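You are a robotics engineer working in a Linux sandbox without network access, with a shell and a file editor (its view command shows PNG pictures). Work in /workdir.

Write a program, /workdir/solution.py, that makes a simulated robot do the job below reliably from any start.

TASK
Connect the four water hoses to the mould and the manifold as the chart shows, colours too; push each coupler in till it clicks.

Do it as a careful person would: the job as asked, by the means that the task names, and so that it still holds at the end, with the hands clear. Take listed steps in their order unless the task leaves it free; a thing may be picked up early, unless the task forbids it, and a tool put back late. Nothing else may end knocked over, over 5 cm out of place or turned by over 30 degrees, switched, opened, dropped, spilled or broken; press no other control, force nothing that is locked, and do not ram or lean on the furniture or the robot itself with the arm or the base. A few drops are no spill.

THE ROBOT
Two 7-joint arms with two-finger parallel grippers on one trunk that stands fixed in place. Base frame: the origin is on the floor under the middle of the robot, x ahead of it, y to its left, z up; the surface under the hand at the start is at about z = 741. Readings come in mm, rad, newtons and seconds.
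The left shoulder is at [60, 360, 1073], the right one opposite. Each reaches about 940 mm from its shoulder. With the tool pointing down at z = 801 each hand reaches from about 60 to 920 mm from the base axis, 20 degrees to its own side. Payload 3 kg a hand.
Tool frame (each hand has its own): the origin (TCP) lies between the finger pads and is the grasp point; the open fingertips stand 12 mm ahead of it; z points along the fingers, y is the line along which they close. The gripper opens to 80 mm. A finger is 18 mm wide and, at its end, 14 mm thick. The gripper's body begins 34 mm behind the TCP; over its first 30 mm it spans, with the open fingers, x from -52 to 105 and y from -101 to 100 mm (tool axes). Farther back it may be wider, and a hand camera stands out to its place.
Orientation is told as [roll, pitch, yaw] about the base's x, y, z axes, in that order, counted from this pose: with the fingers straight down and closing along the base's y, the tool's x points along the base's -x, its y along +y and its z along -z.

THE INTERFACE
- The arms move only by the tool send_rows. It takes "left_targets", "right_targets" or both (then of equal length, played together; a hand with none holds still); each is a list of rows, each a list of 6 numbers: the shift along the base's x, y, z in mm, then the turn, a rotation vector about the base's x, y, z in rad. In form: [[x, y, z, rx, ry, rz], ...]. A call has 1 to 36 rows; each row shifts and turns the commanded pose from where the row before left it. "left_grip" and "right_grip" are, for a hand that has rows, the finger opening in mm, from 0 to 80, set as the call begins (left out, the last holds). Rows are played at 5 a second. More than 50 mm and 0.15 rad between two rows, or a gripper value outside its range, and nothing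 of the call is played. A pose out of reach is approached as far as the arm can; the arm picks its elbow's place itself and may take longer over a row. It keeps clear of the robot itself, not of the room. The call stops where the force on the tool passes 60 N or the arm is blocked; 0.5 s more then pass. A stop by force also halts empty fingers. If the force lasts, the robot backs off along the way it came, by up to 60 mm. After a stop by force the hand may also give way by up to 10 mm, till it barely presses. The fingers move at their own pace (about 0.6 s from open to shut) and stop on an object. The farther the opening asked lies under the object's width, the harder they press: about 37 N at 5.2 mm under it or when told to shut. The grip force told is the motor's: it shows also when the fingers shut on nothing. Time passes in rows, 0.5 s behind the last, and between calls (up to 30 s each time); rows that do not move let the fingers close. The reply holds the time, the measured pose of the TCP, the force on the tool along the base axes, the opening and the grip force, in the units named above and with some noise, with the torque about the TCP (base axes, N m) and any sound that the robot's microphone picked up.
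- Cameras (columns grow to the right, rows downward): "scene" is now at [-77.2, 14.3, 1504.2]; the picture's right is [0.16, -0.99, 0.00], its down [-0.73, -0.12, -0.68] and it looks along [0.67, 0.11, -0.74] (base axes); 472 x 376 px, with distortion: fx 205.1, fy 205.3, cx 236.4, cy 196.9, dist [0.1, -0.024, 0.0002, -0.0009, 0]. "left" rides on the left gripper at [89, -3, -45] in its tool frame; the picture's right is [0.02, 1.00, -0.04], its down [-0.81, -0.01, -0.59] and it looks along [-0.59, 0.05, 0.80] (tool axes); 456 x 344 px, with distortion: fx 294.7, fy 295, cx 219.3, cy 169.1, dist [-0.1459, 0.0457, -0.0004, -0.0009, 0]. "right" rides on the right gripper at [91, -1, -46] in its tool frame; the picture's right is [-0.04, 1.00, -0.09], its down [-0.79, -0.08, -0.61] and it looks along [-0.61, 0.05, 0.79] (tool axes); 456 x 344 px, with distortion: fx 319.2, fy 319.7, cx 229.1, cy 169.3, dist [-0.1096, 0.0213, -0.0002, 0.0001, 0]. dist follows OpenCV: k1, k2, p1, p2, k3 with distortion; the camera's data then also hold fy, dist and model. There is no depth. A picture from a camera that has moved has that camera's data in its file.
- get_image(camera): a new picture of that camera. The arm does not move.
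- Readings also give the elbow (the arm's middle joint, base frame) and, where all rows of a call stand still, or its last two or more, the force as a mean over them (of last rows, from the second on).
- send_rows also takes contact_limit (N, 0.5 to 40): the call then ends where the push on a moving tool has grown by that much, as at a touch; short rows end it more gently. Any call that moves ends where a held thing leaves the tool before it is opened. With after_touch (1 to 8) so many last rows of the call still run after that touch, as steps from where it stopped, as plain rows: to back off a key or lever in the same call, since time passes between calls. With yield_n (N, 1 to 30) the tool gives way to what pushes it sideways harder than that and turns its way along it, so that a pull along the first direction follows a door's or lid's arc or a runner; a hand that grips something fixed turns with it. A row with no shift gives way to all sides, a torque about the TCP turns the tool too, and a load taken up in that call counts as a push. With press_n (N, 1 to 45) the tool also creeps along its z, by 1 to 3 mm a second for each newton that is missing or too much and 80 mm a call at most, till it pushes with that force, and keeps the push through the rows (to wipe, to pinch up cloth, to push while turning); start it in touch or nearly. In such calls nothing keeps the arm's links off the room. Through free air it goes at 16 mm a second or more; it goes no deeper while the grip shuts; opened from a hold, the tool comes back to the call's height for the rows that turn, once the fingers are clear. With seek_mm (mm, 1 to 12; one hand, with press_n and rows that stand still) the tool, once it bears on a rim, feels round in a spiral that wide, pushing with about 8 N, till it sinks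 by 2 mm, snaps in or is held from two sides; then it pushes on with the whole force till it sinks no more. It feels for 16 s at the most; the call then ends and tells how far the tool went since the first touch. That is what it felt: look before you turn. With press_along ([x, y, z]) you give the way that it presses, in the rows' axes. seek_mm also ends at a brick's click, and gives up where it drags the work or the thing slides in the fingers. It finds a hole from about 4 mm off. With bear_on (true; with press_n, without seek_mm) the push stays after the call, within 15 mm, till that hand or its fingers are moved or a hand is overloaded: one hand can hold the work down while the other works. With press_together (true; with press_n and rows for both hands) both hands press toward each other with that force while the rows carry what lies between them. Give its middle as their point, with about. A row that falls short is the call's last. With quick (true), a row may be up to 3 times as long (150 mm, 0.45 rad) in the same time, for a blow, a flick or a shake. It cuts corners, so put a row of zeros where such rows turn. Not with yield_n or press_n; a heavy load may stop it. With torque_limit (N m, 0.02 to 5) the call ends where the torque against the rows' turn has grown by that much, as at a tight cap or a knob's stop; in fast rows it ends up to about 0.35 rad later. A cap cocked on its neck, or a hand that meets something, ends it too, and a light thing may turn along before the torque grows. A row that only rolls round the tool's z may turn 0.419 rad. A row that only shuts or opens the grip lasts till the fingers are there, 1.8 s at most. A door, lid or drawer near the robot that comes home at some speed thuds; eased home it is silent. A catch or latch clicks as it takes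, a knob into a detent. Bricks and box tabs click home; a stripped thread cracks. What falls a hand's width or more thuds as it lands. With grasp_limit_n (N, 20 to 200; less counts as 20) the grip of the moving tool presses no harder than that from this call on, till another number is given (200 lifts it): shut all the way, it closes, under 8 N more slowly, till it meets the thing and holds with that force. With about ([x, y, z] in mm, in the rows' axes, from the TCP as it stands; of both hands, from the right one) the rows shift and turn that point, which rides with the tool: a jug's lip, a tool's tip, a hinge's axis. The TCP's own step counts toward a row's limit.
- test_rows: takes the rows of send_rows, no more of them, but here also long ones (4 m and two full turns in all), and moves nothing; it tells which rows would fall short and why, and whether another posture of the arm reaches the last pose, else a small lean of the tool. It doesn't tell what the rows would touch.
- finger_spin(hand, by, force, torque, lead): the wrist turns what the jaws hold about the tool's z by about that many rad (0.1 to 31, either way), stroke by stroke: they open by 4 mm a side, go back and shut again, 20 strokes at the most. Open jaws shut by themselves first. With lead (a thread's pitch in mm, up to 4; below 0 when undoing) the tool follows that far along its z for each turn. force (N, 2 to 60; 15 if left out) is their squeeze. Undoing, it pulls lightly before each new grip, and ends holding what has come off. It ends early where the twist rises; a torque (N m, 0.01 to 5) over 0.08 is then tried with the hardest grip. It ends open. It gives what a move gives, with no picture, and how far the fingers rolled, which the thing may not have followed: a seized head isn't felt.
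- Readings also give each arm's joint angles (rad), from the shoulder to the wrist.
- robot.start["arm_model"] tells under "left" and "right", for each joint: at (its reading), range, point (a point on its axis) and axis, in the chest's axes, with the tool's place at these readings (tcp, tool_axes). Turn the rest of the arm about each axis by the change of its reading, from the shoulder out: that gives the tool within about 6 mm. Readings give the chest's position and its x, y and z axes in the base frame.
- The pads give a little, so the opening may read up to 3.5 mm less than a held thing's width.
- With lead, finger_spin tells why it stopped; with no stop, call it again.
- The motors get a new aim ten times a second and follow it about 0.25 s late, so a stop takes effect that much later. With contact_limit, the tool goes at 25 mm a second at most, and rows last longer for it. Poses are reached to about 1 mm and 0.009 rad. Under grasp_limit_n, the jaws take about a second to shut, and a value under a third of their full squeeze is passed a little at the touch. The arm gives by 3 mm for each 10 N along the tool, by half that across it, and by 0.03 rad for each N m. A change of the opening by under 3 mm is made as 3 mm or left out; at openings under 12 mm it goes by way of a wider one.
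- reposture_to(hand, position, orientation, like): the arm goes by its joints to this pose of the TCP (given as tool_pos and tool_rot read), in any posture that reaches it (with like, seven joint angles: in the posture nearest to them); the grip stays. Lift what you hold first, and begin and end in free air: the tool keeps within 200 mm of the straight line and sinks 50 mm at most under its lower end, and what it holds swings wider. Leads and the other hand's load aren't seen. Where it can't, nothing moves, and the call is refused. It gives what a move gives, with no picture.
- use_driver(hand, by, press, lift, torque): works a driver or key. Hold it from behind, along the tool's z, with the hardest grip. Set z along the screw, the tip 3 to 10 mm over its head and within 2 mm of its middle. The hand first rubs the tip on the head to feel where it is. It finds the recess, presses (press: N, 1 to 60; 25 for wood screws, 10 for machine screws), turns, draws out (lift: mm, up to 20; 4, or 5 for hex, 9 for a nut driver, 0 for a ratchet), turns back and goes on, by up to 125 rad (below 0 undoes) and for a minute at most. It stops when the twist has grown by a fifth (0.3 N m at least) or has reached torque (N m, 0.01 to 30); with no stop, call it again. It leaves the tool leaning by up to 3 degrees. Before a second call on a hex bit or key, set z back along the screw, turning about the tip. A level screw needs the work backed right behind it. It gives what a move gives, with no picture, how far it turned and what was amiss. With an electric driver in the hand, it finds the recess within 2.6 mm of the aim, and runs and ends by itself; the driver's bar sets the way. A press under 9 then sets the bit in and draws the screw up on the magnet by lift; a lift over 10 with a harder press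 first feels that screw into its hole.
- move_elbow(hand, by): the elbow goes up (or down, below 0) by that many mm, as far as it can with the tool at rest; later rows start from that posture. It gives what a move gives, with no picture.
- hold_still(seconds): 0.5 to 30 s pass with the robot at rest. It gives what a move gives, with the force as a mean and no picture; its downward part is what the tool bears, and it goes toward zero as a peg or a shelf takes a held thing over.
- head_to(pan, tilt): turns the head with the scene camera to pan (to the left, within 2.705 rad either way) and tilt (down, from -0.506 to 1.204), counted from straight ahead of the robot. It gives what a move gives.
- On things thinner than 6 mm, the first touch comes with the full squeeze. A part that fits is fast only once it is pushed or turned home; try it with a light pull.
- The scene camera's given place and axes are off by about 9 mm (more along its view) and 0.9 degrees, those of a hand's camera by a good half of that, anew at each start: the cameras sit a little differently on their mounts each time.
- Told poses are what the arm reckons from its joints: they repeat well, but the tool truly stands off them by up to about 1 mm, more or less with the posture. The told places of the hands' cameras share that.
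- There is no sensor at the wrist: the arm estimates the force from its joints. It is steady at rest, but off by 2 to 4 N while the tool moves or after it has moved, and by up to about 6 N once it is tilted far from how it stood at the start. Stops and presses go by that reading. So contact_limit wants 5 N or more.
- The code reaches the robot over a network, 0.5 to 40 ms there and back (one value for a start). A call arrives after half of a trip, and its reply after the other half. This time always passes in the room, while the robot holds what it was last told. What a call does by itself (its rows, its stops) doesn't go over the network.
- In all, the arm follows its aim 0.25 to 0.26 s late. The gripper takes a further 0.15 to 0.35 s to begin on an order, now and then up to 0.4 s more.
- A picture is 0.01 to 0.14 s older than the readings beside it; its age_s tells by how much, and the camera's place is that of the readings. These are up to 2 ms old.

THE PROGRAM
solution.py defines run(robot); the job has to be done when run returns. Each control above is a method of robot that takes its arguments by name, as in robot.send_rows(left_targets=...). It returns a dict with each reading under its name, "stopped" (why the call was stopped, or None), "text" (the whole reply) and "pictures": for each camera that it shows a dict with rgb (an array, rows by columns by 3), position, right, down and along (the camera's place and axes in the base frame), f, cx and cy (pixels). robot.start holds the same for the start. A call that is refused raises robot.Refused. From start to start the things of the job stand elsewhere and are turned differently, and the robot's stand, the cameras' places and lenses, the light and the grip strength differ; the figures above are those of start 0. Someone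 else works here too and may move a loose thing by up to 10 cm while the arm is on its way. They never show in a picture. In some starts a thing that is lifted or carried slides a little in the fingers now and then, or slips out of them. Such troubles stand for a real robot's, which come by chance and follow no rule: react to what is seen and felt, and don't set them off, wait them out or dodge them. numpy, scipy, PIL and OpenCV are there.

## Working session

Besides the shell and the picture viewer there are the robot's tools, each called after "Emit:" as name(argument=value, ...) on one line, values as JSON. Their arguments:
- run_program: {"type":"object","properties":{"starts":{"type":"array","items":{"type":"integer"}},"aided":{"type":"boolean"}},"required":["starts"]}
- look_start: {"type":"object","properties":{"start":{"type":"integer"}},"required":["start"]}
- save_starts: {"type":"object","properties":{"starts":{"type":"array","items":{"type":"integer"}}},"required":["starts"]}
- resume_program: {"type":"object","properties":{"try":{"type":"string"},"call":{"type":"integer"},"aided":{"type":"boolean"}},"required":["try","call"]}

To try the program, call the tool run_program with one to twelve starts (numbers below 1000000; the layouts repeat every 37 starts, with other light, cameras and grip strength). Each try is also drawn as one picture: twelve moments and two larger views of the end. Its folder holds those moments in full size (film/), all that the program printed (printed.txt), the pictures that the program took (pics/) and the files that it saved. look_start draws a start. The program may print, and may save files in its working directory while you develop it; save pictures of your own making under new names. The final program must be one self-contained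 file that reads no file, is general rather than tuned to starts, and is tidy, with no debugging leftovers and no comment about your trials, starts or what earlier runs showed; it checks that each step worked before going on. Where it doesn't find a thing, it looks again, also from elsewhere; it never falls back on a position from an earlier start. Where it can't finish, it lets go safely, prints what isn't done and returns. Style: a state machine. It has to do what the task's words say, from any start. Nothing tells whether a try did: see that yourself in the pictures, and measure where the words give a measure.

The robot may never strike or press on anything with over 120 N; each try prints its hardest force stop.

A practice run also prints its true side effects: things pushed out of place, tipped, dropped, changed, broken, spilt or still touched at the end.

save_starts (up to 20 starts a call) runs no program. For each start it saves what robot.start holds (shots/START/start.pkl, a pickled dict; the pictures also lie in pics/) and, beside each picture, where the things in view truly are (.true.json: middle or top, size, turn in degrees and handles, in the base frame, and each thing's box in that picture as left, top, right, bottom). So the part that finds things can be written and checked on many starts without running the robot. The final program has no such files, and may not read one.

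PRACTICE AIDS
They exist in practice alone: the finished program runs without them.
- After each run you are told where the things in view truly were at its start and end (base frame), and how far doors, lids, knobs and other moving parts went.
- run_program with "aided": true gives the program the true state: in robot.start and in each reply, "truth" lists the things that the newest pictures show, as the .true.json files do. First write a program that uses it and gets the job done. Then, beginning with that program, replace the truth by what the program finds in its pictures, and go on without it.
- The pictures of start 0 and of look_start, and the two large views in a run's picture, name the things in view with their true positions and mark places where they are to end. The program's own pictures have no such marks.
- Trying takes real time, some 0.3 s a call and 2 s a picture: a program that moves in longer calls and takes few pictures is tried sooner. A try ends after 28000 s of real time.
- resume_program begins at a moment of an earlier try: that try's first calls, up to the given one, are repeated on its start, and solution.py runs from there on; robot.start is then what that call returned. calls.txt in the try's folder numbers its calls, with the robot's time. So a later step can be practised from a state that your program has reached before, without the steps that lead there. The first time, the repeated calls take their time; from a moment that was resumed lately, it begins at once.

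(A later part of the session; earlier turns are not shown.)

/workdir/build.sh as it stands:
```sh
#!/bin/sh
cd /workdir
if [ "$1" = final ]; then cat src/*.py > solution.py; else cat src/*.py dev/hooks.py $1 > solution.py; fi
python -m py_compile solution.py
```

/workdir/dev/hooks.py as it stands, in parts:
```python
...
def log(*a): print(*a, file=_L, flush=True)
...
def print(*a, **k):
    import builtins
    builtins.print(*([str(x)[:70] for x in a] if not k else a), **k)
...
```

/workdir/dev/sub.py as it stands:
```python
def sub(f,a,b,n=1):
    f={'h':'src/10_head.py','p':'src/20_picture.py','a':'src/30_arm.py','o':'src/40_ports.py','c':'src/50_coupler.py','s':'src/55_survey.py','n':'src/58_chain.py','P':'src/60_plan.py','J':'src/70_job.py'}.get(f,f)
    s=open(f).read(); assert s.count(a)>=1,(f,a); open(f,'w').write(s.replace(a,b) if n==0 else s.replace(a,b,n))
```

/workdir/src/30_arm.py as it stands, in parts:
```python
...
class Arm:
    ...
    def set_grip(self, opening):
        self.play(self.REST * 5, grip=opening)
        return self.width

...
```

```bash
cd /workdir && cat dev/hooks.py dev/ll.py dev/lg.sh; ls runs | tail -20; nproc
```

```text
# ================= dev hooks
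import pickle, time, traceback
np.set_printoptions(precision=1, suppress=True, linewidth=200)
_L = open('log.txt', 'w'); _J = None; _T = {}; _N = [0]
def log(*a): print(*a, file=_L, flush=True)
def _c(c): return f"{c.colour[:3]}{_J.station.local(c.centre)} h{wrap(c.heading-_J.station.heading)/DEG:.1f} r{c.rise/DEG:.1f} ro{c.roll/DEG:.0f} s{c.scale:.3f}"
def _pk(p): return dict(p.__dict__, arm=p.arm.name, maps=None, grey=None, rgb=np.clip(p.rgb.round(), 1, 255).astype(np.uint8))
def _arms(): return {a.name: dict(mount_error=a.mount_error, camera_axes=a.camera_axes, camera_place=a.camera_place) for a in _J.arms}
class _R:
    def __init__(s, r): s.r = r; s.start = r.start; s.Refused = r.Refused; s.n = 0; s.truth = []
    def __getattr__(s, k):
        def f(**kw):
            s.n += 1; o = getattr(s.r, k)(**kw)
            if k in ('send_rows', 'reposture_to'):
                a = kw.get('hand') or ('left' if 'left_targets' in kw else 'right')
                print(s.n, k[:4], a[0], *o[a+'_joint angles'], '|', *o[a+'_tool_pos'], '|', *o[a+'_force'], '|', o[a+'_width'], file=_Q, flush=True)
                if k != 'send_rows' and np.abs(np.subtract(o[a+'_joint angles'], kw['like'])).max() > 0.1: log('    reposture', a, kw['like'], o[a+'_joint angles'])
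                if 'press_n' in kw and not o.get('heard'): log('    ', [l for l in o['text'].split('\n') if not re.match('left|right|chest|head|clock|heard', l)])
            if o.get('truth'): s.truth = o['truth']
            if k == 'test_rows':
                if 'fall short' in o['text']: log('    test:', o['text'][:160])
            elif k != 'get_image' and (o.get('stopped') or o.get('heard') or 'press_n' in kw):
                a = _J.arm.name
                log(f"    call {s.n} stopped={str(o.get('stopped')).split('): ')[-1].split('; the comm')[0]} heard={o.get('heard')} F={o.get(a+'_force')} at {_J.station.local(o[a+'_tool_pos']) if _J.station else ''} w={o[a+'_width']}")
            return o
        return f
_fit = fit_coupler
def fit_coupler(g, ps, spread):
    c, q = _fit(g, ps, spread)
    t = [(_J.station.local(t['centre']), round(wrap((t['yaw']+90)*DEG-_J.station.heading)/DEG), t['tilt']) for t in _J.robot.truth if 'coupler' in t['name'] and 'yaw' in t and np.linalg.norm(t['centre']-c.centre) < 12]
    log('    fit', _c(g), '->', _c(c), f'q{q:.2f}', *(t[0] if t else ()))
    pickle.dump(dict(pts=_J.station.ports, arms=_arms(), pics=[_pk(p) for p in ps], guess=g.__dict__, fit=c.__dict__), open(f'fit{_J.robot.n:04d}.pkl', 'wb'))
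    return c, q
_BM = Bench.__init__
def _bm(s, ps, st, seated):
    pickle.dump(dict(pts=st.ports, arms=_arms(), pics=[_pk(p) for p in ps], seated=dict(seated), failures=list(_J.failures)), open(f'sv{_J.robot.n:04d}.pkl', 'wb')); _BM(s, ps, st, seated)
Bench.__init__ = _bm
_lh = locate_hose
def locate_hose(ps, c, piece, z):
    r = _lh(ps, c, piece, z); log('    hose', _J.station.local(piece.mean(0)), r); return r
MOST_MOVES, MOST_SETBACKS = 32, 12
_G = []; _sg = seat_gap; _Q = open('joints.txt', 'w')
def seat_gap(ps, st, port, c):
    g, q = _sg(ps, st, port, c)
    if q > 0.15: _G.append(f'{port}:{g:.1f}/{q:.2f}')
    return g, q
def print(*a, **k):
    import builtins
    builtins.print(*([str(x)[:70] for x in a] if not k else a), **k)
def _wrap(name):
    f = getattr(Job, name)
    def g(s):
        t = time.process_time(); n = s.robot.n
        try: r = f(s)
        except Exception as e:
            log(f'{n} {name} RAISED', repr(e), s.station.local(s.arm.pose.point) if s.station else ''); raise
        x = ''
        if name == 'survey': x = ' '.join(_G); _G.clear()
        if name == 'choose' and r != s.survey:
            m = s.move; P = m.planner; st = s.station
            x = f"{m.hold.arm.name} {P.hose.colour} node {m.hold.node} anchor {P.hose.anchor} port {m.port} cost {m.cost:.1f} lean {m.grasp.pitch/DEG:.0f} route " + ' '.join(f"{st.local(p.point)[:2].round().astype(int)}@{(m.hold.arm.heading(p)-st.heading)/DEG:.0f}" for p in m.route)
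            pickle.dump(dict(chain=P.chain, colour=P.hose.colour, anchor=P.hose.anchor, node=m.hold.node, port=m.port, cost=m.cost, arm=m.hold.arm.name, places=np.array([st.flat(p.point) for p in m.route]), heights=np.array([st.local(p.point)[2] for p in m.route]), turns=np.array([p.yaw-m.grasp.yaw for p in m.route])), open(f'mv{n:04d}.pkl', 'wb'))
        if name in ('take_coupler', 'take_hose'): x = f'w {s.arm.width}'
        if name == 'line_up': x = f'at {s.station.local(s.arm.pose.point)} pitch {s.arm.pose.pitch/DEG:.1f} F {s.arm.force} w {s.arm.width}'
        if name not in ('carry', 'push_in', 'lay_down'): log(f"{n} {name} t={s.arm.reply['clock']:.0f} cpu{time.process_time()-t:.0f}", x)
        return r
    setattr(Job, name, g)
for _n in 'find_mould study_chart find_manifold survey choose take_coupler take_hose carry lay_down line_up grip_in_port push_in push_home recover finish'.split(): _wrap(_n)
_ea = Linkage.ease
def ease(s, j, p):
    e = _ea(s, j, p); log('    ease', *[f'{x:.2f}' for x in e]); return e
Linkage.ease = ease
def run(robot):
    global _J
    _J = Job(_R(robot))
    try: _J.run()
    except Exception: log(traceback.format_exc()); raise
    log('END moves', _J.moves, 'setbacks', _J.setbacks, 'seated', len(_J.seated))
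"""ll.py RUN : one line of moves and troubles per start"""
import sys,glob,re
for f in sorted(sum((glob.glob(f'/workdir/runs/{r}*/log.txt') for r in sys.argv[1:]),[])):
    out=[];n=0;t=''
    for l in open(f):
        m=re.match(r'(\d+) choose t=\d+ cpu(\d+) (\w)\w+ (\w+) node (\d+) anchor (\w+) port (\w+) cost (\S+)',l)
        if m:
            out.append(f"#{n}{m[3].upper()}{m[4][:3]}"+(f">{'123456SR'[int(m[7])]}" if m[7]!='None' else f"{'~^'[l.count('@')==7]}{m[5]}")+(f":{m[8]}" if float(m[8])>1.5 else '')); n+=1
        elif 'RAISED' in l: out.append('!['+' '.join(l.split()[:2])+' '+re.sub(r'the \w+ hand did not arrive |stopped in row \d+ \(\w+ hand\): ','',l.split('(',1)[1])[1:48].strip()+']')
        elif re.search('heard=.*(pop|thud)',l): out.append('!'+re.search('heard=(.*) F=',l)[1].upper()+'@'+l.split()[1])
        elif 'reposture' in l or 'test:' in l: out.append(l.split()[0].upper())
        elif 'grip_in_port' in l: out.append('GRIP_IN_PORT')
        elif re.match('END|Traceback|.*Error',l): out.append(l.strip())
    print(f.split('/')[-2],*out)
#!/bin/sh
# short log: numbered moves and troubles
for r in "$@"; do echo "== $r"; awk '/ choose .*route/{sub(/ choose t=[0-9]+ cpu[0-9]+/,""); gsub(/ anchor None| port None| lean 25| lean 0|route /,""); gsub(/  +/," "); gsub(/\[ /,"["); print "#" n++, $0; next} /RAISED|reposture|pop|END|thud|push_home|grip_in_port|Traceback|Error/{print substr($0,1,130)} /^    call/&&!/heard=snap|pop|thud/{print substr($0,1,12), substr($0,index($0,"heard"))}' runs/$r/log.txt; done
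010_start6
010_start7
010_start8
010_start9
011_start0
011_start5
012_start2
012_start5
013_start10
013_start2
013_start4
013_start5
014_start2
014_start3
015_start0
015_start1
015_start11
015_start12
015_start4
015_start7
2
```

Emit:
run_program(starts=[0,4,5,6,8,9], aided=true)

```text
start 0: the program ran to its end; ended at 1156 s after 616 calls; force stops 0; side effects: none; picture: runs/016_start0/film.png
truly, at the start (base frame, mm): blue water hose middle [627.0, 68.0, 746.0]; blue hose coupler middle [595.0, 289.0, 749.0], turned 7.0 degrees; blue hose coupler middle [683.0, -149.0, 749.0], turned -164.0 degrees; red water hose middle [622.0, -71.0, 752.0]; red hose coupler middle [646.0, 145.0, 749.0], turned 13.0 degrees; red hose coupler middle [576.0, -290.0, 750.0], turned 176.0 degrees; black water hose middle [605.0, 400.0, 746.0]; black hose coupler middle [704.0, 462.0, 749.0], turned -82.0 degrees; black hose coupler middle [717.0, 402.0, 749.0], turned -62.0 degrees; black water hose middle [530.0, -274.0, 746.0]; black hose coupler middle [649.0, -255.0, 749.0], turned -103.0 degrees; black hose coupler middle [628.0, -343.0, 749.0], turned -103.0 degrees
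truly, at the end (base frame, mm): blue water hose middle [580.0, 10.0, 770.0]; blue hose coupler middle [687.0, 123.0, 793.0], turned -90.0 degrees; blue hose coupler middle [686.0, -110.0, 793.0], turned -90.0 degrees; red water hose middle [574.0, -73.0, 774.0]; red hose coupler middle [687.0, 27.0, 793.0], turned -90.0 degrees; red hose coupler middle [686.0, -176.0, 793.0], turned -90.0 degrees; black water hose middle [577.0, 219.0, 781.0]; black hose coupler middle [687.0, 267.0, 793.0], turned -90.0 degrees; black hose coupler middle [687.0, 171.0, 793.0], turned -90.0 degrees; black water hose middle [580.0, 147.0, 777.0]; black hose coupler middle [687.0, 219.0, 793.0], turned -90.0 degrees; black hose coupler middle [687.0, 75.0, 793.0], turned -90.0 degrees
All four hoses are connected.

start 4: the program ran to its end; ended at 900 s after 504 calls; force stops 0; side effects: none; picture: runs/016_start4/film.png
truly, at the start (base frame, mm): blue water hose middle [467.0, 66.0, 737.0]; blue hose coupler middle [509.0, 265.0, 740.0], turned -30.0 degrees; blue hose coupler middle [569.0, -109.0, 740.0], turned -130.0 degrees; red water hose middle [395.0, 99.0, 737.0]; red hose coupler middle [448.0, 304.0, 740.0], turned -27.0 degrees; red hose coupler middle [458.0, -101.0, 740.0], turned -147.0 degrees; black water hose middle [447.0, 323.0, 752.0]; black hose coupler middle [524.0, 410.0, 740.0], turned -64.0 degrees; black hose coupler middle [564.0, 329.0, 740.0], turned -64.0 degrees; black water hose middle [613.0, -308.0, 737.0]; black hose coupler middle [665.0, -206.0, 740.0], turned -52.0 degrees; black hose coupler middle [728.0, -266.0, 740.0], turned -50.0 degrees
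truly, at the end (base frame, mm): blue water hose middle [511.0, 46.0, 764.0]; blue hose coupler middle [612.0, 168.0, 784.0], turned -87.0 degrees; blue hose coupler middle [625.0, -65.0, 784.0], turned -87.0 degrees; red water hose middle [510.0, -35.0, 767.0]; red hose coupler middle [617.0, 72.0, 784.0], turned -87.0 degrees; red hose coupler middle [628.0, -131.0, 784.0], turned -87.0 degrees; black water hose middle [500.0, 259.0, 793.0]; black hose coupler middle [605.0, 312.0, 784.0], turned -87.0 degrees; black hose coupler middle [610.0, 216.0, 784.0], turned -87.0 degrees; black water hose middle [504.0, 186.0, 771.0]; black hose coupler middle [607.0, 264.0, 784.0], turned -87.0 degrees; black hose coupler middle [615.0, 120.0, 784.0], turned -87.0 degrees
All four hoses are connected.

start 5: the program ran to its end; ended at 948 s after 551 calls; force stops 0; side effects: none; picture: runs/016_start5/film.png
truly, at the start (base frame, mm): blue water hose middle [610.0, 7.0, 746.0]; blue hose coupler middle [592.0, 229.0, 750.0], turned 13.0 degrees; blue hose coupler middle [588.0, -215.0, 750.0], turned 167.0 degrees; red water hose middle [444.0, 53.0, 746.0]; red hose coupler middle [470.0, 271.0, 750.0], turned -14.0 degrees; red hose coupler middle [504.0, -154.0, 750.0], turned -150.0 degrees; black water hose middle [594.0, 382.0, 747.0]; black hose coupler middle [708.0, 364.0, 750.0], turned -118.0 degrees; black hose coupler middle [685.0, 319.0, 750.0], turned -103.0 degrees; black water hose middle [652.0, -468.0, 747.0]; black hose coupler middle [663.0, -347.0, 750.0], turned -23.0 degrees; black hose coupler middle [707.0, -380.0, 750.0], turned -5.0 degrees
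truly, at the end (base frame, mm): blue water hose middle [583.0, -39.0, 773.0]; blue hose coupler middle [693.0, 74.0, 793.0], turned -92.0 degrees; blue hose coupler middle [686.0, -159.0, 793.0], turned -92.0 degrees; red water hose middle [575.0, -121.0, 776.0]; red hose coupler middle [690.0, -22.0, 793.0], turned -92.0 degrees; red hose coupler middle [684.0, -225.0, 793.0], turned -92.0 degrees; black water hose middle [586.0, 173.0, 781.0]; black hose coupler middle [697.0, 218.0, 793.0], turned -92.0 degrees; black hose coupler middle [695.0, 122.0, 793.0], turned -92.0 degrees; black water hose middle [587.0, 101.0, 779.0]; black hose coupler middle [696.0, 170.0, 793.0], turned -92.0 degrees; black hose coupler middle [692.0, 26.0, 793.0], turned -92.0 degrees
All four hoses are connected.

start 6: the program ran to its end; ended at 1297 s after 657 calls; force stops 1, the hardest at 60 N; side effects: none; picture: runs/016_start6/film.png
truly, at the start (base frame, mm): blue water hose middle [451.0, -61.0, 747.0]; blue hose coupler middle [464.0, 156.0, 751.0], turned -16.0 degrees; blue hose coupler middle [517.0, -270.0, 751.0], turned -155.0 degrees; red water hose middle [535.0, 92.0, 747.0]; red hose coupler middle [578.0, 311.0, 751.0], turned -12.0 degrees; red hose coupler middle [528.0, -131.0, 751.0], turned -176.0 degrees; black water hose middle [565.0, 277.0, 757.0]; black hose coupler middle [661.0, 359.0, 751.0], turned -70.0 degrees; black hose coupler middle [682.0, 243.0, 751.0], turned -78.0 degrees; black water hose middle [454.0, -439.0, 747.0]; black hose coupler middle [552.0, -381.0, 751.0], turned -79.0 degrees; black hose coupler middle [564.0, -422.0, 751.0], turned -61.0 degrees
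truly, at the end (base frame, mm): blue water hose middle [487.0, -65.0, 773.0]; blue hose coupler middle [605.0, 40.0, 794.0], turned -96.0 degrees; blue hose coupler middle [582.0, -192.0, 794.0], turned -96.0 degrees; red water hose middle [474.0, -143.0, 776.0]; red hose coupler middle [596.0, -55.0, 794.0], turned -96.0 degrees; red hose coupler middle [575.0, -257.0, 794.0], turned -96.0 degrees; black water hose middle [507.0, 151.0, 786.0]; black hose coupler middle [620.0, 184.0, 794.0], turned -96.0 degrees; black hose coupler middle [610.0, 88.0, 794.0], turned -96.0 degrees; black water hose middle [501.0, 75.0, 780.0]; black hose coupler middle [615.0, 136.0, 794.0], turned -96.0 degrees; black hose coupler middle [600.0, -7.0, 794.0], turned -96.0 degrees
Setback: the right hand did not arrive (stopped in row 5 (right hand):
All four hoses are connected.

start 8: the program ran to its end; ended at 791 s after 450 calls; force stops 0; side effects: none; picture: runs/016_start8/film.png
truly, at the start (base frame, mm): blue water hose middle [543.0, 15.0, 744.0]; blue hose coupler middle [569.0, 228.0, 747.0], turned -22.0 degrees; blue hose coupler middle [620.0, -186.0, 747.0], turned -143.0 degrees; red water hose middle [459.0, 45.0, 744.0]; red hose coupler middle [514.0, 245.0, 747.0], turned -29.0 degrees; red hose coupler middle [542.0, -142.0, 747.0], turned -135.0 degrees; black water hose middle [626.0, 454.0, 744.0]; black hose coupler middle [710.0, 375.0, 747.0], turned -153.0 degrees; black hose coupler middle [661.0, 346.0, 747.0], turned -143.0 degrees; black water hose middle [502.0, -378.0, 744.0]; black hose coupler middle [583.0, -286.0, 747.0], turned -67.0 degrees; black hose coupler middle [629.0, -400.0, 747.0], turned -78.0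 degrees
truly, at the end (base frame, mm): blue water hose middle [612.0, -32.0, 771.0]; blue hose coupler middle [715.0, 88.0, 791.0], turned -88.0 degrees; blue hose coupler middle [723.0, -145.0, 791.0], turned -88.0 degrees; red water hose middle [609.0, -112.0, 774.0]; red hose coupler middle [718.0, -8.0, 791.0], turned -88.0 degrees; red hose coupler middle [725.0, -211.0, 791.0], turned -88.0 degrees; black water hose middle [603.0, 179.0, 778.0]; black hose coupler middle [711.0, 232.0, 791.0], turned -88.0 degrees; black hose coupler middle [714.0, 136.0, 791.0], turned -88.0 degrees; black water hose middle [608.0, 108.0, 777.0]; black hose coupler middle [712.0, 184.0, 791.0], turned -88.0 degrees; black hose coupler middle [717.0, 40.0, 791.0], turned -88.0 degrees
All four hoses are connected.

start 9: the program ran to its end; ended at 915 s after 499 calls; force stops 0; side effects: none; picture: runs/016_start9/film.png
truly, at the start (base frame, mm): blue water hose middle [658.0, -125.0, 747.0]; blue hose coupler middle [689.0, 96.0, 751.0], turned -8.0 degrees; blue hose coupler middle [671.0, -346.0, 751.0], turned -168.0 degrees; red water hose middle [586.0, -75.0, 747.0]; red hose coupler middle [598.0, 148.0, 751.0], turned -6.0 degrees; red hose coupler middle [605.0, -298.0, 751.0], turned -172.0 degrees; black water hose middle [655.0, 298.0, 747.0]; black hose coupler middle [787.0, 334.0, 751.0], turned -95.0 degrees; black hose coupler middle [715.0, 174.0, 751.0], turned -133.0 degrees; black water hose middle [644.0, -424.0, 747.0]; black hose coupler middle [758.0, -379.0, 751.0], turned -92.0 degrees; black hose coupler middle [748.0, -498.0, 751.0], turned -106.0 degrees
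truly, at the end (base frame, mm): blue water hose middle [618.0, -134.0, 773.0]; blue hose coupler middle [736.0, -29.0, 794.0], turned -96.0 degrees; blue hose coupler middle [712.0, -261.0, 794.0], turned -96.0 degrees; red water hose middle [604.0, -213.0, 776.0]; red hose coupler middle [726.0, -125.0, 794.0], turned -96.0 degrees; red hose coupler middle [705.0, -327.0, 794.0], turned -96.0 degrees; black water hose middle [637.0, 77.0, 781.0]; black hose coupler middle [751.0, 114.0, 794.0], turned -96.0 degrees; black hose coupler middle [741.0, 18.0, 794.0], turned -96.0 degrees; black water hose middle [633.0, 5.0, 779.0]; black hose coupler middle [746.0, 66.0, 794.0], turned -96.0 degrees; black hose coupler middle [731.0, -77.0, 794.0], turned -96.0 degrees
All four hoses are connected.
```

```bash
cd /workdir && python dev/ll.py 016 && dev/lg.sh 016_start6 && grep -n "stopped=[^N]" runs/016_start6/log.txt
```

```text
016_start0 #0Rred>R:3.6 #1Lred~3 #2Lred>6 #3Lblu~6:2.4 #4Lblu>4 #5Rblu>S #6Rbla^7 #7Lbla>5 #8Lbla>2 #9Lbla~0 #10Lbla~0 #11Lbla>3 #12Lbla>1 END moves 13 setbacks 0 seated 8
016_start4 #0Lblu>4 #1Rblu>S #2Rred>R #3Lred>6 #4Lbla^7:2.5 #5Rbla^7:1.7 #6Lbla>5 #7Lbla>2 #8Lbla>3 #9Lbla>1 END moves 10 setbacks 0 seated 8
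016_start5 #0Lblu~2 #1Rblu>S #2Lblu>4 #3Rred~14 #4Rred>R #5Lred>6 #6Rbla^7 #7Lbla>5 #8Lbla>2 #9Lbla>3 #10Lbla>1 END moves 11 setbacks 0 seated 8
016_start6 #0Lblu>4 #1Rblu>S #2Lred~6:2.6 #3Rred>R ![208 carry (the held thing left the tool; the commanded po] #4Rred~2:2.8 #5Lred>6 #6Rred>R #7Rbla^7:2.1 #8Rbla^7:2.4 #9Lbla>5 #10Lbla>2 #11Lbla^7 #12Lbla>3 #13Lbla>1 END moves 14 setbacks 1 seated 8
016_start8 #0Rblu>S #1Lblu>4 #2Rred>R #3Lred>6 #4Rbla^7 #5Lbla>5 #6Lbla>2 #7Lbla>3 #8Lbla>1 END moves 9 setbacks 0 seated 8
016_start9 #0Rblu~3:2.0 #1Rblu>4 #2Rblu>S #3Lred>6 #4Rred>R #5Rbla^7 #6Lbla>5 #7Lbla>2 #8Lbla>3 #9Lbla>1 END moves 10 setbacks 0 seated 8
== 016_start6
#0 73 left blue node 14 port 3 cost 0.5 [-164 73]@81 [-190 77]@81 [-190 -24]@0 [-130 -24]@0
#1 113 right blue node 0 anchor 3 port 6 cost 0.4 [-185 -338]@-77 [-184 -342]@-77 [-130 -257]@-0 [-130 -257]@-0
#2 153 left red node 6 cost 2.6 lean 30 [-100 -13]@-64 [-130 -13]@-64 [-205 -35]@-59 [-229 -58]@-54
#3 191 right red node 0 port 7 cost 0.8 [-96 -189]@-39 [-130 -192]@-39 [-130 -124]@-20 [-130 -324]@-0
    call 209 heard=None F=[1.4, 0.3, -1.5] at [ -94.9 -188.7   52.6] w=0.0
208 carry RAISED Setback('the right hand did not arrive (stopped in row 5 (right hand): the held thing left the tool; the commande
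#4 226 right red node 2 cost 2.8 [-186 118]@60 [-209 118]@60 [-222 124]@71 [-235 129]@77
#5 263 left red node 14 port 5 cost 1.4 [-225 185]@73 [-224 189]@73 [-310 -220]@-0 [-130 -120]@-0
#6 306 right red node 0 anchor 5 port 7 cost 0.4 [-201 -424]@-77 [-200 -428]@-77 [-130 -324]@-0 [-130 -324]@-0
#7 355 right black node 7 cost 2.1 [-174 -547]@-65 [-174 -547]@-65 [-130 40]@-135 [-95 40]@-135 [-95 40]@-135 [-182 127]@-135 [-219 164]@-135
    call 369 heard=None F=[0.3, 2.0, -1.3] at [-173.8 -546.2   12.8] w=10.6
#8 395 right black node 7 cost 2.4 [-174 -548]@-65 [-174 -548]@-65 [-130 40]@-135 [-95 40]@-135 [-95 40]@-135 [-182 127]@-135 [-219 164]@-135
#9 435 left black node 0 port 4 cost 0.8 [-148 6]@-54 [-310 3]@-54 [-310 -72]@-27 [-130 -72]@0
#10 478 left black node 0 anchor 4 port 1 cost 0.4 [-182 99]@73 [-181 103]@73 [-130 72]@-0 [-130 72]@-0
#11 523 left black node 7 cost 1.2 [-158 135]@-61 [-158 135]@-61 [-145 280]@-0 [-145 280]@-0 [-145 280]@-0 [-145 158]@-0 [-145 106]@-0
#12 563 left black node 0 port 2 cost 0.5 [-84 266]@88 [-130 270]@88 [-130 224]@88 [-130 24]@-0
#13 610 left black node 0 anchor 2 port 0 cost 0.4 [-212 211]@96 [-213 215]@96 [-130 120]@0 [-130 120]@0
    call 637 heard=None F=[-3.2, -1.1, -0.5] at [-16.3 119.7  59.2] w=18.8
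637 push_home t=1274 cpu0 
END moves 14 setbacks 1 seated 8
11:    call 96 stopped=it sank and bears again, or is held from two sides heard=snap F=[-3.1, 0.5, 1.7] at [-15.  -24.3  58.6] w=18.8
19:    call 136 stopped=it sank and bears again, or is held from two sides heard=snap F=[1.2, 1.7, -2.8] at [ -14.1 -257.3   58.8] w=18.8
30:    call 209 stopped=the held thing left the tool heard=None F=[1.4, 0.3, -1.5] at [ -94.9 -188.7   52.6] w=0.0
45:    call 289 stopped=it sank and bears again, or is held from two sides heard=snap F=[-2.4, 0.9, 0.4] at [ -14.4 -120.    59.3] w=18.8
53:    call 333 stopped=it sank and bears again, or is held from two sides heard=snap F=[-1.9, 0.4, -1.9] at [ -14.3 -323.2   58.7] w=18.8
58:    call 369 stopped=the force on the tool passed its limit at 60 N (the readings are from after the stop) heard=None F=[0.3, 2.0, -1.3] at [-173.8 -546.2   12.8] w=10.6
72:    call 461 stopped=it sank and bears again, or is held from two sides heard=snap F=[-2.2, -0.3, 0.5] at [-16.1 -72.6  59. ] w=18.8
80:    call 506 stopped=it sank and bears again, or is held from two sides heard=snap F=[-5.6, 1.3, -1.0] at [-15.4  71.9  59.5] w=18.8
93:    call 593 stopped=it sank and bears again, or is held from two sides heard=snap F=[-4.4, 1.7, -0.7] at [-14.9  23.7  59.1] w=18.8
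102:    call 637 stopped=it sank and bears again, or is held from two sides heard=None F=[-3.2, -1.1, -0.5] at [-16.3 119.7  59.2] w=18.8
```

```bash
cd /workdir && sed -n 54,68p runs/016_start6/log.txt; awk '$1>=358 && $1<=385' runs/016_start6/joints.txt; awk '$1>=398 && $1<=412' runs/016_start6/joints.txt; sed -n 365,372p runs/016_start6/calls.txt | cut -c1-300
```

```text
337 survey t=634 cpu2 3:-0.4/0.94 6:-0.9/0.96 5:0.6/0.98 7:0.0/0.99
    ease 0.25 0.26 0.13 -0.02
355 choose t=664 cpu21 right black node 7 anchor None port None cost 2.1 lean 0 route [-174 -547]@-65 [-174 -547]@-65 [-130   40]@-135 [-95  40]@-135 [-95  40]@-135 [-182  127]@-135 [-219  164]@-135
    hose [-171.3 -545.6    4.8] [-1.9 -0.7 -0.8]
    call 369 stopped=the force on the tool passed its limit at 60 N (the readings are from after the stop) heard=None F=[0.3, 2.0, -1.3] at [-173.8 -546.2   12.8] w=10.6
358 take_hose t=679 cpu0 w 10.6
382 survey t=757 cpu2 3:-0.4/0.93 6:-1.0/0.95 5:0.5/0.98 7:-0.1/0.99
    ease 0.25 0.26 0.13 -0.02
395 choose t=785 cpu18 right black node 7 anchor None port None cost 2.4 lean 0 route [-174 -548]@-65 [-174 -548]@-65 [-130   40]@-135 [-95  40]@-135 [-95  40]@-135 [-182  127]@-135 [-219  164]@-135
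    hose [-171.4 -546.2    5.2] [-1.9 -0.6 -1.2]
398 take_hose t=800 cpu0 w 6.3
422 survey t=878 cpu2 3:-0.8/0.94 6:-0.9/0.96 5:0.1/0.97 7:-0.2/1.00
    ease 0.20 0.16 -2.36 -2.87
435 choose t=890 cpu0 left black node 0 anchor None port 4 cost 0.8 lean 25 route [-148    6]@-54 [-310    3]@-54 [-310  -72]@-27 [-130  -72]@0
    fit bla[-146.5    3.4    8.5] h-54.1 r0.0 ro0 s1.000 -> bla[-145.7    1.8    6.7] h-51.0 r0.8 ro-0 s1.010 q0.89 [-144.1    0.7    9.3] -50 90
359 send r -2.189 1.353 1.871 2.74 -1.213 1.482 -1.339 | 389.0 -462.6 953.6 | -0.3 1.7 -1.3 | 79.9
360 send r -2.025 1.306 1.578 2.691 -1.443 1.34 -1.253 | 417.3 -453.1 869.2 | 1.4 2.1 0.4 | 79.9
361 send r -2.026 1.307 1.578 2.693 -1.443 1.34 -1.253 | 417.3 -453.1 869.6 | 1.4 1.8 0.6 | 79.9
363 send r -2.423 0.59 1.805 2.896 -1.025 0.681 -1.573 | 360.6 -472.5 869.1 | 1.7 1.2 -0.8 | 79.9
364 send r -2.421 0.59 1.805 2.894 -1.023 0.682 -1.573 | 360.7 -472.4 869.1 | 1.5 1.6 -0.5 | 79.9
366 send r -2.155 0.48 1.628 2.82 -0.984 0.585 -1.529 | 390.1 -461.8 853.8 | 0.6 1.7 -2.0 | 29.0
367 send r -1.6 0.485 1.004 2.737 -1.276 0.422 -1.311 | 389.8 -462.9 784.8 | 1.6 2.5 -1.1 | 29.0
368 send r -1.473 0.588 0.852 2.674 -1.452 0.433 -1.187 | 389.9 -462.4 754.3 | 0.8 1.1 1.9 | 29.4
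369 send r -1.473 0.586 0.852 2.676 -1.452 0.435 -1.187 | 389.5 -462.0 754.5 | 0.3 2.0 -1.3 | 10.6
370 send r -1.662 0.422 1.089 2.766 -1.161 0.41 -1.393 | 389.6 -463.3 798.7 | 1.2 1.5 -1.7 | 10.6
371 send r -2.524 0.899 2.276 2.7 -0.689 1.22 -1.646 | 389.3 -463.7 1031.2 | 0.2 1.2 -1.7 | 10.6
372 send r -1.84 0.257 2.423 2.391 -0.201 0.956 -0.447 | 454.6 -110.7 1031.6 | 1.2 0.4 -2.0 | 10.6
373 send r -1.672 -0.419 2.403 1.728 0.307 1.119 -0.047 | 495.4 114.8 1031.7 | 1.1 0.0 1.1 | 10.6
374 send r -1.742 -0.496 2.403 1.63 0.361 1.154 -0.11 | 528.4 112.9 1031.6 | 0.4 1.4 0.3 | 10.6
375 send r -1.78 -0.574 2.471 1.7 0.407 1.016 -0.127 | 527.3 113.4 956.2 | 1.0 1.1 1.2 | 10.6
376 send r -1.634 -0.754 2.482 1.609 0.531 0.963 -0.01 | 450.7 208.5 892.0 | 0.8 0.5 0.4 | 10.6
377 send r -1.595 -0.967 2.506 1.506 0.677 0.89 0.002 | 415.7 248.6 801.7 | 0.5 3.0 0.2 | 10.6
378 send r -1.597 -1.073 2.494 1.445 0.759 0.888 -0.026 | 416.9 249.9 760.6 | 0.7 0.8 0.2 | 10.6
379 send r -1.597 -1.073 2.494 1.445 0.759 0.888 -0.026 | 416.9 249.9 760.7 | 0.6 0.8 0.3 | 30.4
380 send r -1.566 -1.007 2.45 1.477 0.738 0.935 -0.021 | 416.9 250.3 800.2 | 1.6 1.2 -2.1 | 30.4
381 send r -1.567 -1.007 2.45 1.477 0.738 0.935 -0.021 | 416.9 250.3 800.2 | 1.3 1.3 -2.0 | 79.9
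382 send r -1.492 -0.803 2.325 1.48 0.621 1.134 0.033 | 416.7 250.5 941.0 | 1.2 1.7 0.7 | 79.9
383 send r -1.684 0.901 2.269 2.508 -1.161 1.148 -1.909 | 495.0 -215.8 1132.5 | 2.4 2.8 -1.3 | 79.9
384 send r -1.682 0.897 2.269 2.506 -1.159 1.148 -1.906 | 495.0 -215.9 1132.5 | 2.8 2.0 -1.6 | 79.9
399 send r -2.185 1.36 1.873 2.738 -1.213 1.489 -1.335 | 389.4 -463.1 954.9 | 0.3 1.3 -1.1 | 79.9
400 send r -2.028 1.314 1.576 2.695 -1.45 1.342 -1.243 | 416.9 -453.0 869.1 | 1.5 1.4 0.5 | 79.9
401 send r -2.032 1.316 1.576 2.697 -1.452 1.342 -1.243 | 417.0 -453.2 869.3 | 1.6 1.4 0.3 | 79.9
403 send r -2.421 0.602 1.799 2.894 -1.035 0.693 -1.564 | 360.0 -472.9 869.4 | 1.3 0.9 -1.0 | 79.9
404 send r -2.417 0.6 1.799 2.892 -1.033 0.696 -1.564 | 360.0 -473.1 869.3 | 1.4 0.5 -0.9 | 79.9
406 send r -2.161 0.48 1.632 2.819 -0.977 0.592 -1.531 | 389.8 -463.8 854.3 | 0.5 0.7 -0.9 | 29.0
407 send r -1.59 0.482 0.995 2.737 -1.286 0.414 -1.295 | 390.1 -461.6 784.4 | 1.6 2.6 -0.5 | 29.0
408 send r -1.466 0.581 0.85 2.674 -1.449 0.436 -1.171 | 390.1 -463.0 754.6 | 1.3 -0.7 -0.4 | 29.0
409 send r -1.466 0.581 0.85 2.674 -1.449 0.436 -1.171 | 390.1 -463.0 754.6 | 1.3 -0.7 -0.5 | 6.3
410 send r -1.676 0.428 1.091 2.768 -1.178 0.407 -1.379 | 388.8 -464.2 798.7 | 1.7 2.3 -0.5 | 6.3
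411 send r -2.531 0.908 2.278 2.704 -0.691 1.218 -1.639 | 388.4 -464.2 1031.7 | 1.1 0.6 -2.6 | 6.3
412 send r -1.857 0.279 2.44 2.414 -0.216 0.951 -0.436 | 449.2 -114.3 1031.1 | 1.2 1.3 -1.6 | 6.3
365 672.6 s get_image
366 674.3 s send_rows
367 675.9 s send_rows
368 677.8 s send_rows
369 678.8 s send_rows
370 681.2 s send_rows
371 691.0 s send_rows
372 706.0 s send_rows
```

```bash
cd /workdir && cat > dev/pinch.py <<'E'
import glob,re,sys,numpy as np
for f in sorted(sum((glob.glob(f'/workdir/runs/{r}*/log.txt') for r in sys.argv[1:]),[])):
    d=f[:-7]
    try: J={int(l.split()[0]):l.split('|') for l in open(d+'joints.txt')}
    except FileNotFoundError: continue
    lean=None
    for l in open(f):
        m=re.search(r'lean (-?\d+)',l)
        if m: lean=int(m[1])
        m=re.match(r'(\d+) take_hose .* w (\S+)',l)
        if m:
            n=int(m[1]); ks=[k for k in sorted(J) if k>n]
            c=next(i for i,k in enumerate(ks) if float(J[k][3])<13)
            up=[k for k in ks[:c] if float(J[k][1].split()[2])>float(J[ks[c]][1].split()[2])+20][-1]
            fz=lambda k: float(J[k][2].split()[2])
            print(d.split('/')[-2],n,'lean',lean,'z',J[ks[c]][1].split()[2],'Fz up %.1f down %.1f closed %.1f lifted %.1f'%(fz(up),fz(ks[c-1]),fz(ks[c]),fz(ks[c+1])),'w',J[ks[c-1]][3].strip(),m[2],J[ks[c+1]][3].strip(),J[ks[c+3]][3].strip())
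E
python dev/pinch.py 014 015 016
```

```text
014_start2 237 lean 0 z 759.8 Fz up -1.0 down 0.8 closed 0.9 lifted -0.3 w 29.0 6.0 6.0 6.0
014_start3 262 lean 0 z 747.2 Fz up -0.5 down 1.4 closed 0.1 lifted 0.3 w 29.0 6.3 6.3 6.2
014_start3 406 lean 0 z 748.3 Fz up 1.3 down 0.1 closed 0.3 lifted -2.2 w 28.6 6.3 6.3 6.2
015_start0 145 lean 0 z 753.5 Fz up -1.4 down 0.9 closed 0.2 lifted -2.7 w 29.0 6.2 6.2 6.2
015_start0 222 lean 0 z 754.2 Fz up -1.0 down 0.9 closed -0.7 lifted -2.8 w 29.4 6.2 6.2 6.2
015_start0 333 lean 0 z 753.4 Fz up -1.0 down 0.4 closed 0.4 lifted -2.8 w 28.9 6.2 6.2 6.2
015_start0 422 lean 0 z 753.9 Fz up 1.9 down 0.5 closed 0.4 lifted 0.0 w 28.6 6.4 6.4 6.2
015_start0 786 lean 0 z 753.6 Fz up -0.7 down 1.4 closed 1.7 lifted -2.8 w 29.0 6.4 6.4 6.4
015_start0 821 lean 0 z 753.2 Fz up 0.0 down -0.6 closed 0.5 lifted -2.9 w 28.9 6.2 6.2 6.2
015_start1 204 lean 0 z 755.4 Fz up 1.6 down 3.1 closed 1.5 lifted -1.6 w 28.7 6.5 6.5 6.5
015_start1 285 lean 0 z 757.9 Fz up 1.1 down 2.3 closed 3.3 lifted 1.5 w 28.7 6.5 6.5 6.3
015_start1 401 lean 0 z 755.2 Fz up 2.1 down 2.1 closed 2.2 lifted -0.4 w 29.4 6.5 6.5 6.3
015_start11 110 lean 0 z 755.3 Fz up 1.3 down 1.5 closed 1.2 lifted 1.2 w 28.8 6.3 6.3 6.3
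015_start11 189 lean 0 z 755.3 Fz up 2.1 down 1.2 closed 1.2 lifted -0.6 w 29.1 6.3 6.3 6.3
015_start11 367 lean 0 z 754.7 Fz up 0.9 down 1.6 closed 1.5 lifted -0.3 w 29.1 6.6 6.3 6.3
015_start11 404 lean 0 z 754.6 Fz up 0.6 down 0.3 closed 0.5 lifted -1.1 w 29.4 6.6 6.3 6.3
015_start12 74 lean 0 z 748.9 Fz up 0.7 down 4.6 closed 5.1 lifted 0.5 w 29.4 5.9 5.9 5.9
015_start12 231 lean 0 z 748.7 Fz up -0.1 down 0.9 closed 0.6 lifted -0.4 w 28.7 5.9 5.9 5.9
015_start12 266 lean 0 z 749.4 Fz up 0.1 down 0.6 closed 0.7 lifted -1.4 w 29.0 5.9 5.9 5.9
015_start12 314 lean 0 z 754.8 Fz up -0.7 down 1.5 closed 1.5 lifted -0.9 w 29.0 5.9 5.9 5.9
015_start12 390 lean 0 z 748.9 Fz up 0.3 down 1.4 closed 1.4 lifted -1.7 w 28.7 5.9 5.9 5.9
015_start12 509 lean 0 z 749.5 Fz up 2.8 down 1.3 closed 1.3 lifted 0.8 w 28.7 5.9 5.9 5.9
015_start4 246 lean 0 z 752.3 Fz up -0.6 down 0.2 closed 0.2 lifted 0.2 w 28.6 6.7 6.7 6.7
015_start4 289 lean 0 z 744.3 Fz up 1.7 down 2.0 closed 2.0 lifted -0.4 w 29.0 6.5 6.5 6.5
015_start4 406 lean 0 z 744.0 Fz up -1.2 down 0.7 closed -0.4 lifted -2.6 w 28.6 6.5 6.5 6.5
015_start7 154 lean 0 z 756.7 Fz up 1.2 down 0.6 closed 0.6 lifted -0.2 w 29.3 6.1 6.1 6.1
015_start7 201 lean 0 z 763.5 Fz up 1.4 down 5.0 closed 5.1 lifted -1.1 w 29.3 6.4 6.4 6.4
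015_start7 399 lean 0 z 756.2 Fz up 1.3 down 1.0 closed 1.0 lifted 0.1 w 29.3 6.4 6.4 6.4
015_start7 441 lean 15 z 758.1 Fz up 0.3 down 0.3 closed 1.5 lifted -0.5 w 29.0 6.4 6.4 6.4
015_start7 522 lean 0 z 756.6 Fz up 0.3 down 0.5 closed 0.8 lifted -1.2 w 29.0 6.4 6.4 6.4
016_start0 120 lean 0 z 753.1 Fz up 0.1 down -0.6 closed 0.4 lifted -3.0 w 29.4 6.5 6.5 6.5
016_start0 205 lean 0 z 753.2 Fz up -0.1 down -0.9 closed -0.7 lifted -1.5 w 29.0 6.5 6.5 6.5
016_start0 325 lean 0 z 753.1 Fz up 0.3 down -0.6 closed -0.9 lifted 0.0 w 29.0 6.5 6.4 6.4
016_start4 244 lean 0 z 751.5 Fz up -0.2 down -0.4 closed -0.1 lifted -0.3 w 28.6 6.7 6.7 6.5
016_start4 284 lean 0 z 744.3 Fz up 2.3 down 3.4 closed 3.0 lifted -0.7 w 29.5 6.5 6.5 6.5
016_start5 76 lean 0 z 754.0 Fz up 0.0 down -1.7 closed -1.8 lifted -3.2 w 28.9 5.9 5.9 5.9
016_start5 333 lean 0 z 754.0 Fz up 0.0 down -1.0 closed -1.0 lifted -2.6 w 29.4 6.2 6.2 5.9
016_start6 156 lean 30 z 757.1 Fz up 2.9 down 2.5 closed 2.5 lifted -0.7 w 29.4 5.9 5.9 5.9
016_start6 229 lean 0 z 754.5 Fz up -0.3 down 0.0 closed -1.1 lifted -2.4 w 29.0 6.3 6.3 6.3
016_start6 358 lean 0 z 754.5 Fz up -1.1 down 1.9 closed -1.3 lifted -1.7 w 29.4 10.6 10.6 10.6
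016_start6 398 lean 0 z 754.6 Fz up -0.5 down -0.4 closed -0.5 lifted -0.5 w 29.0 6.3 6.3 6.3
016_start6 526 lean 0 z 754.4 Fz up 0.5 down 0.5 closed 0.3 lifted -1.4 w 29.4 6.3 6.3 6.3
016_start8 241 lean 0 z 751.0 Fz up 2.6 down 1.0 closed 1.3 lifted 1.2 w 29.0 5.9 5.9 5.7
016_start9 76 lean -15 z 756.3 Fz up 1.7 down 2.0 closed 1.0 lifted -1.0 w 28.8 6.1 6.1 6.1
016_start9 284 lean 0 z 754.2 Fz up 0.8 down 0.2 closed 0.3 lifted -0.2 w 29.2 6.1 6.1 5.9
```

```bash
cd /workdir && cat dev/sub.py && python - <<'E'
import sys; sys.path.insert(0,'dev')
from sub import sub
sub('P','lowest = bench_z + 0.5 + 12','lowest = bench_z + 1.3 + 12')
sub('J','(15, 21), (3, 12)     #','(15, 21), (3, 9)      #')
sub('J','''        if not least < arm.set_grip(0) < most:''','''        if not least < arm.set_grip(0) < most or arm.reply["stopped"]:''')
E
./build.sh; grep -h "ease" runs/016*/log.txt | awk '{m=0;b=-9;for(i=2;i<=5;i++){v=$i>0.3?0.3:$i; if(v>b){b=v;m=i-2}}; c[m]++} END{for(k in c)print k,c[k]}'
```

```text
def sub(f,a,b,n=1):
    f={'h':'src/10_head.py','p':'src/20_picture.py','a':'src/30_arm.py','o':'src/40_ports.py','c':'src/50_coupler.py','s':'src/55_survey.py','n':'src/58_chain.py','P':'src/60_plan.py','J':'src/70_job.py'}.get(f,f)
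    s=open(f).read(); assert s.count(a)>=1,(f,a); open(f,'w').write(s.replace(a,b) if n==0 else s.replace(a,b,n))
0 35
1 29
2 2
3 5
```

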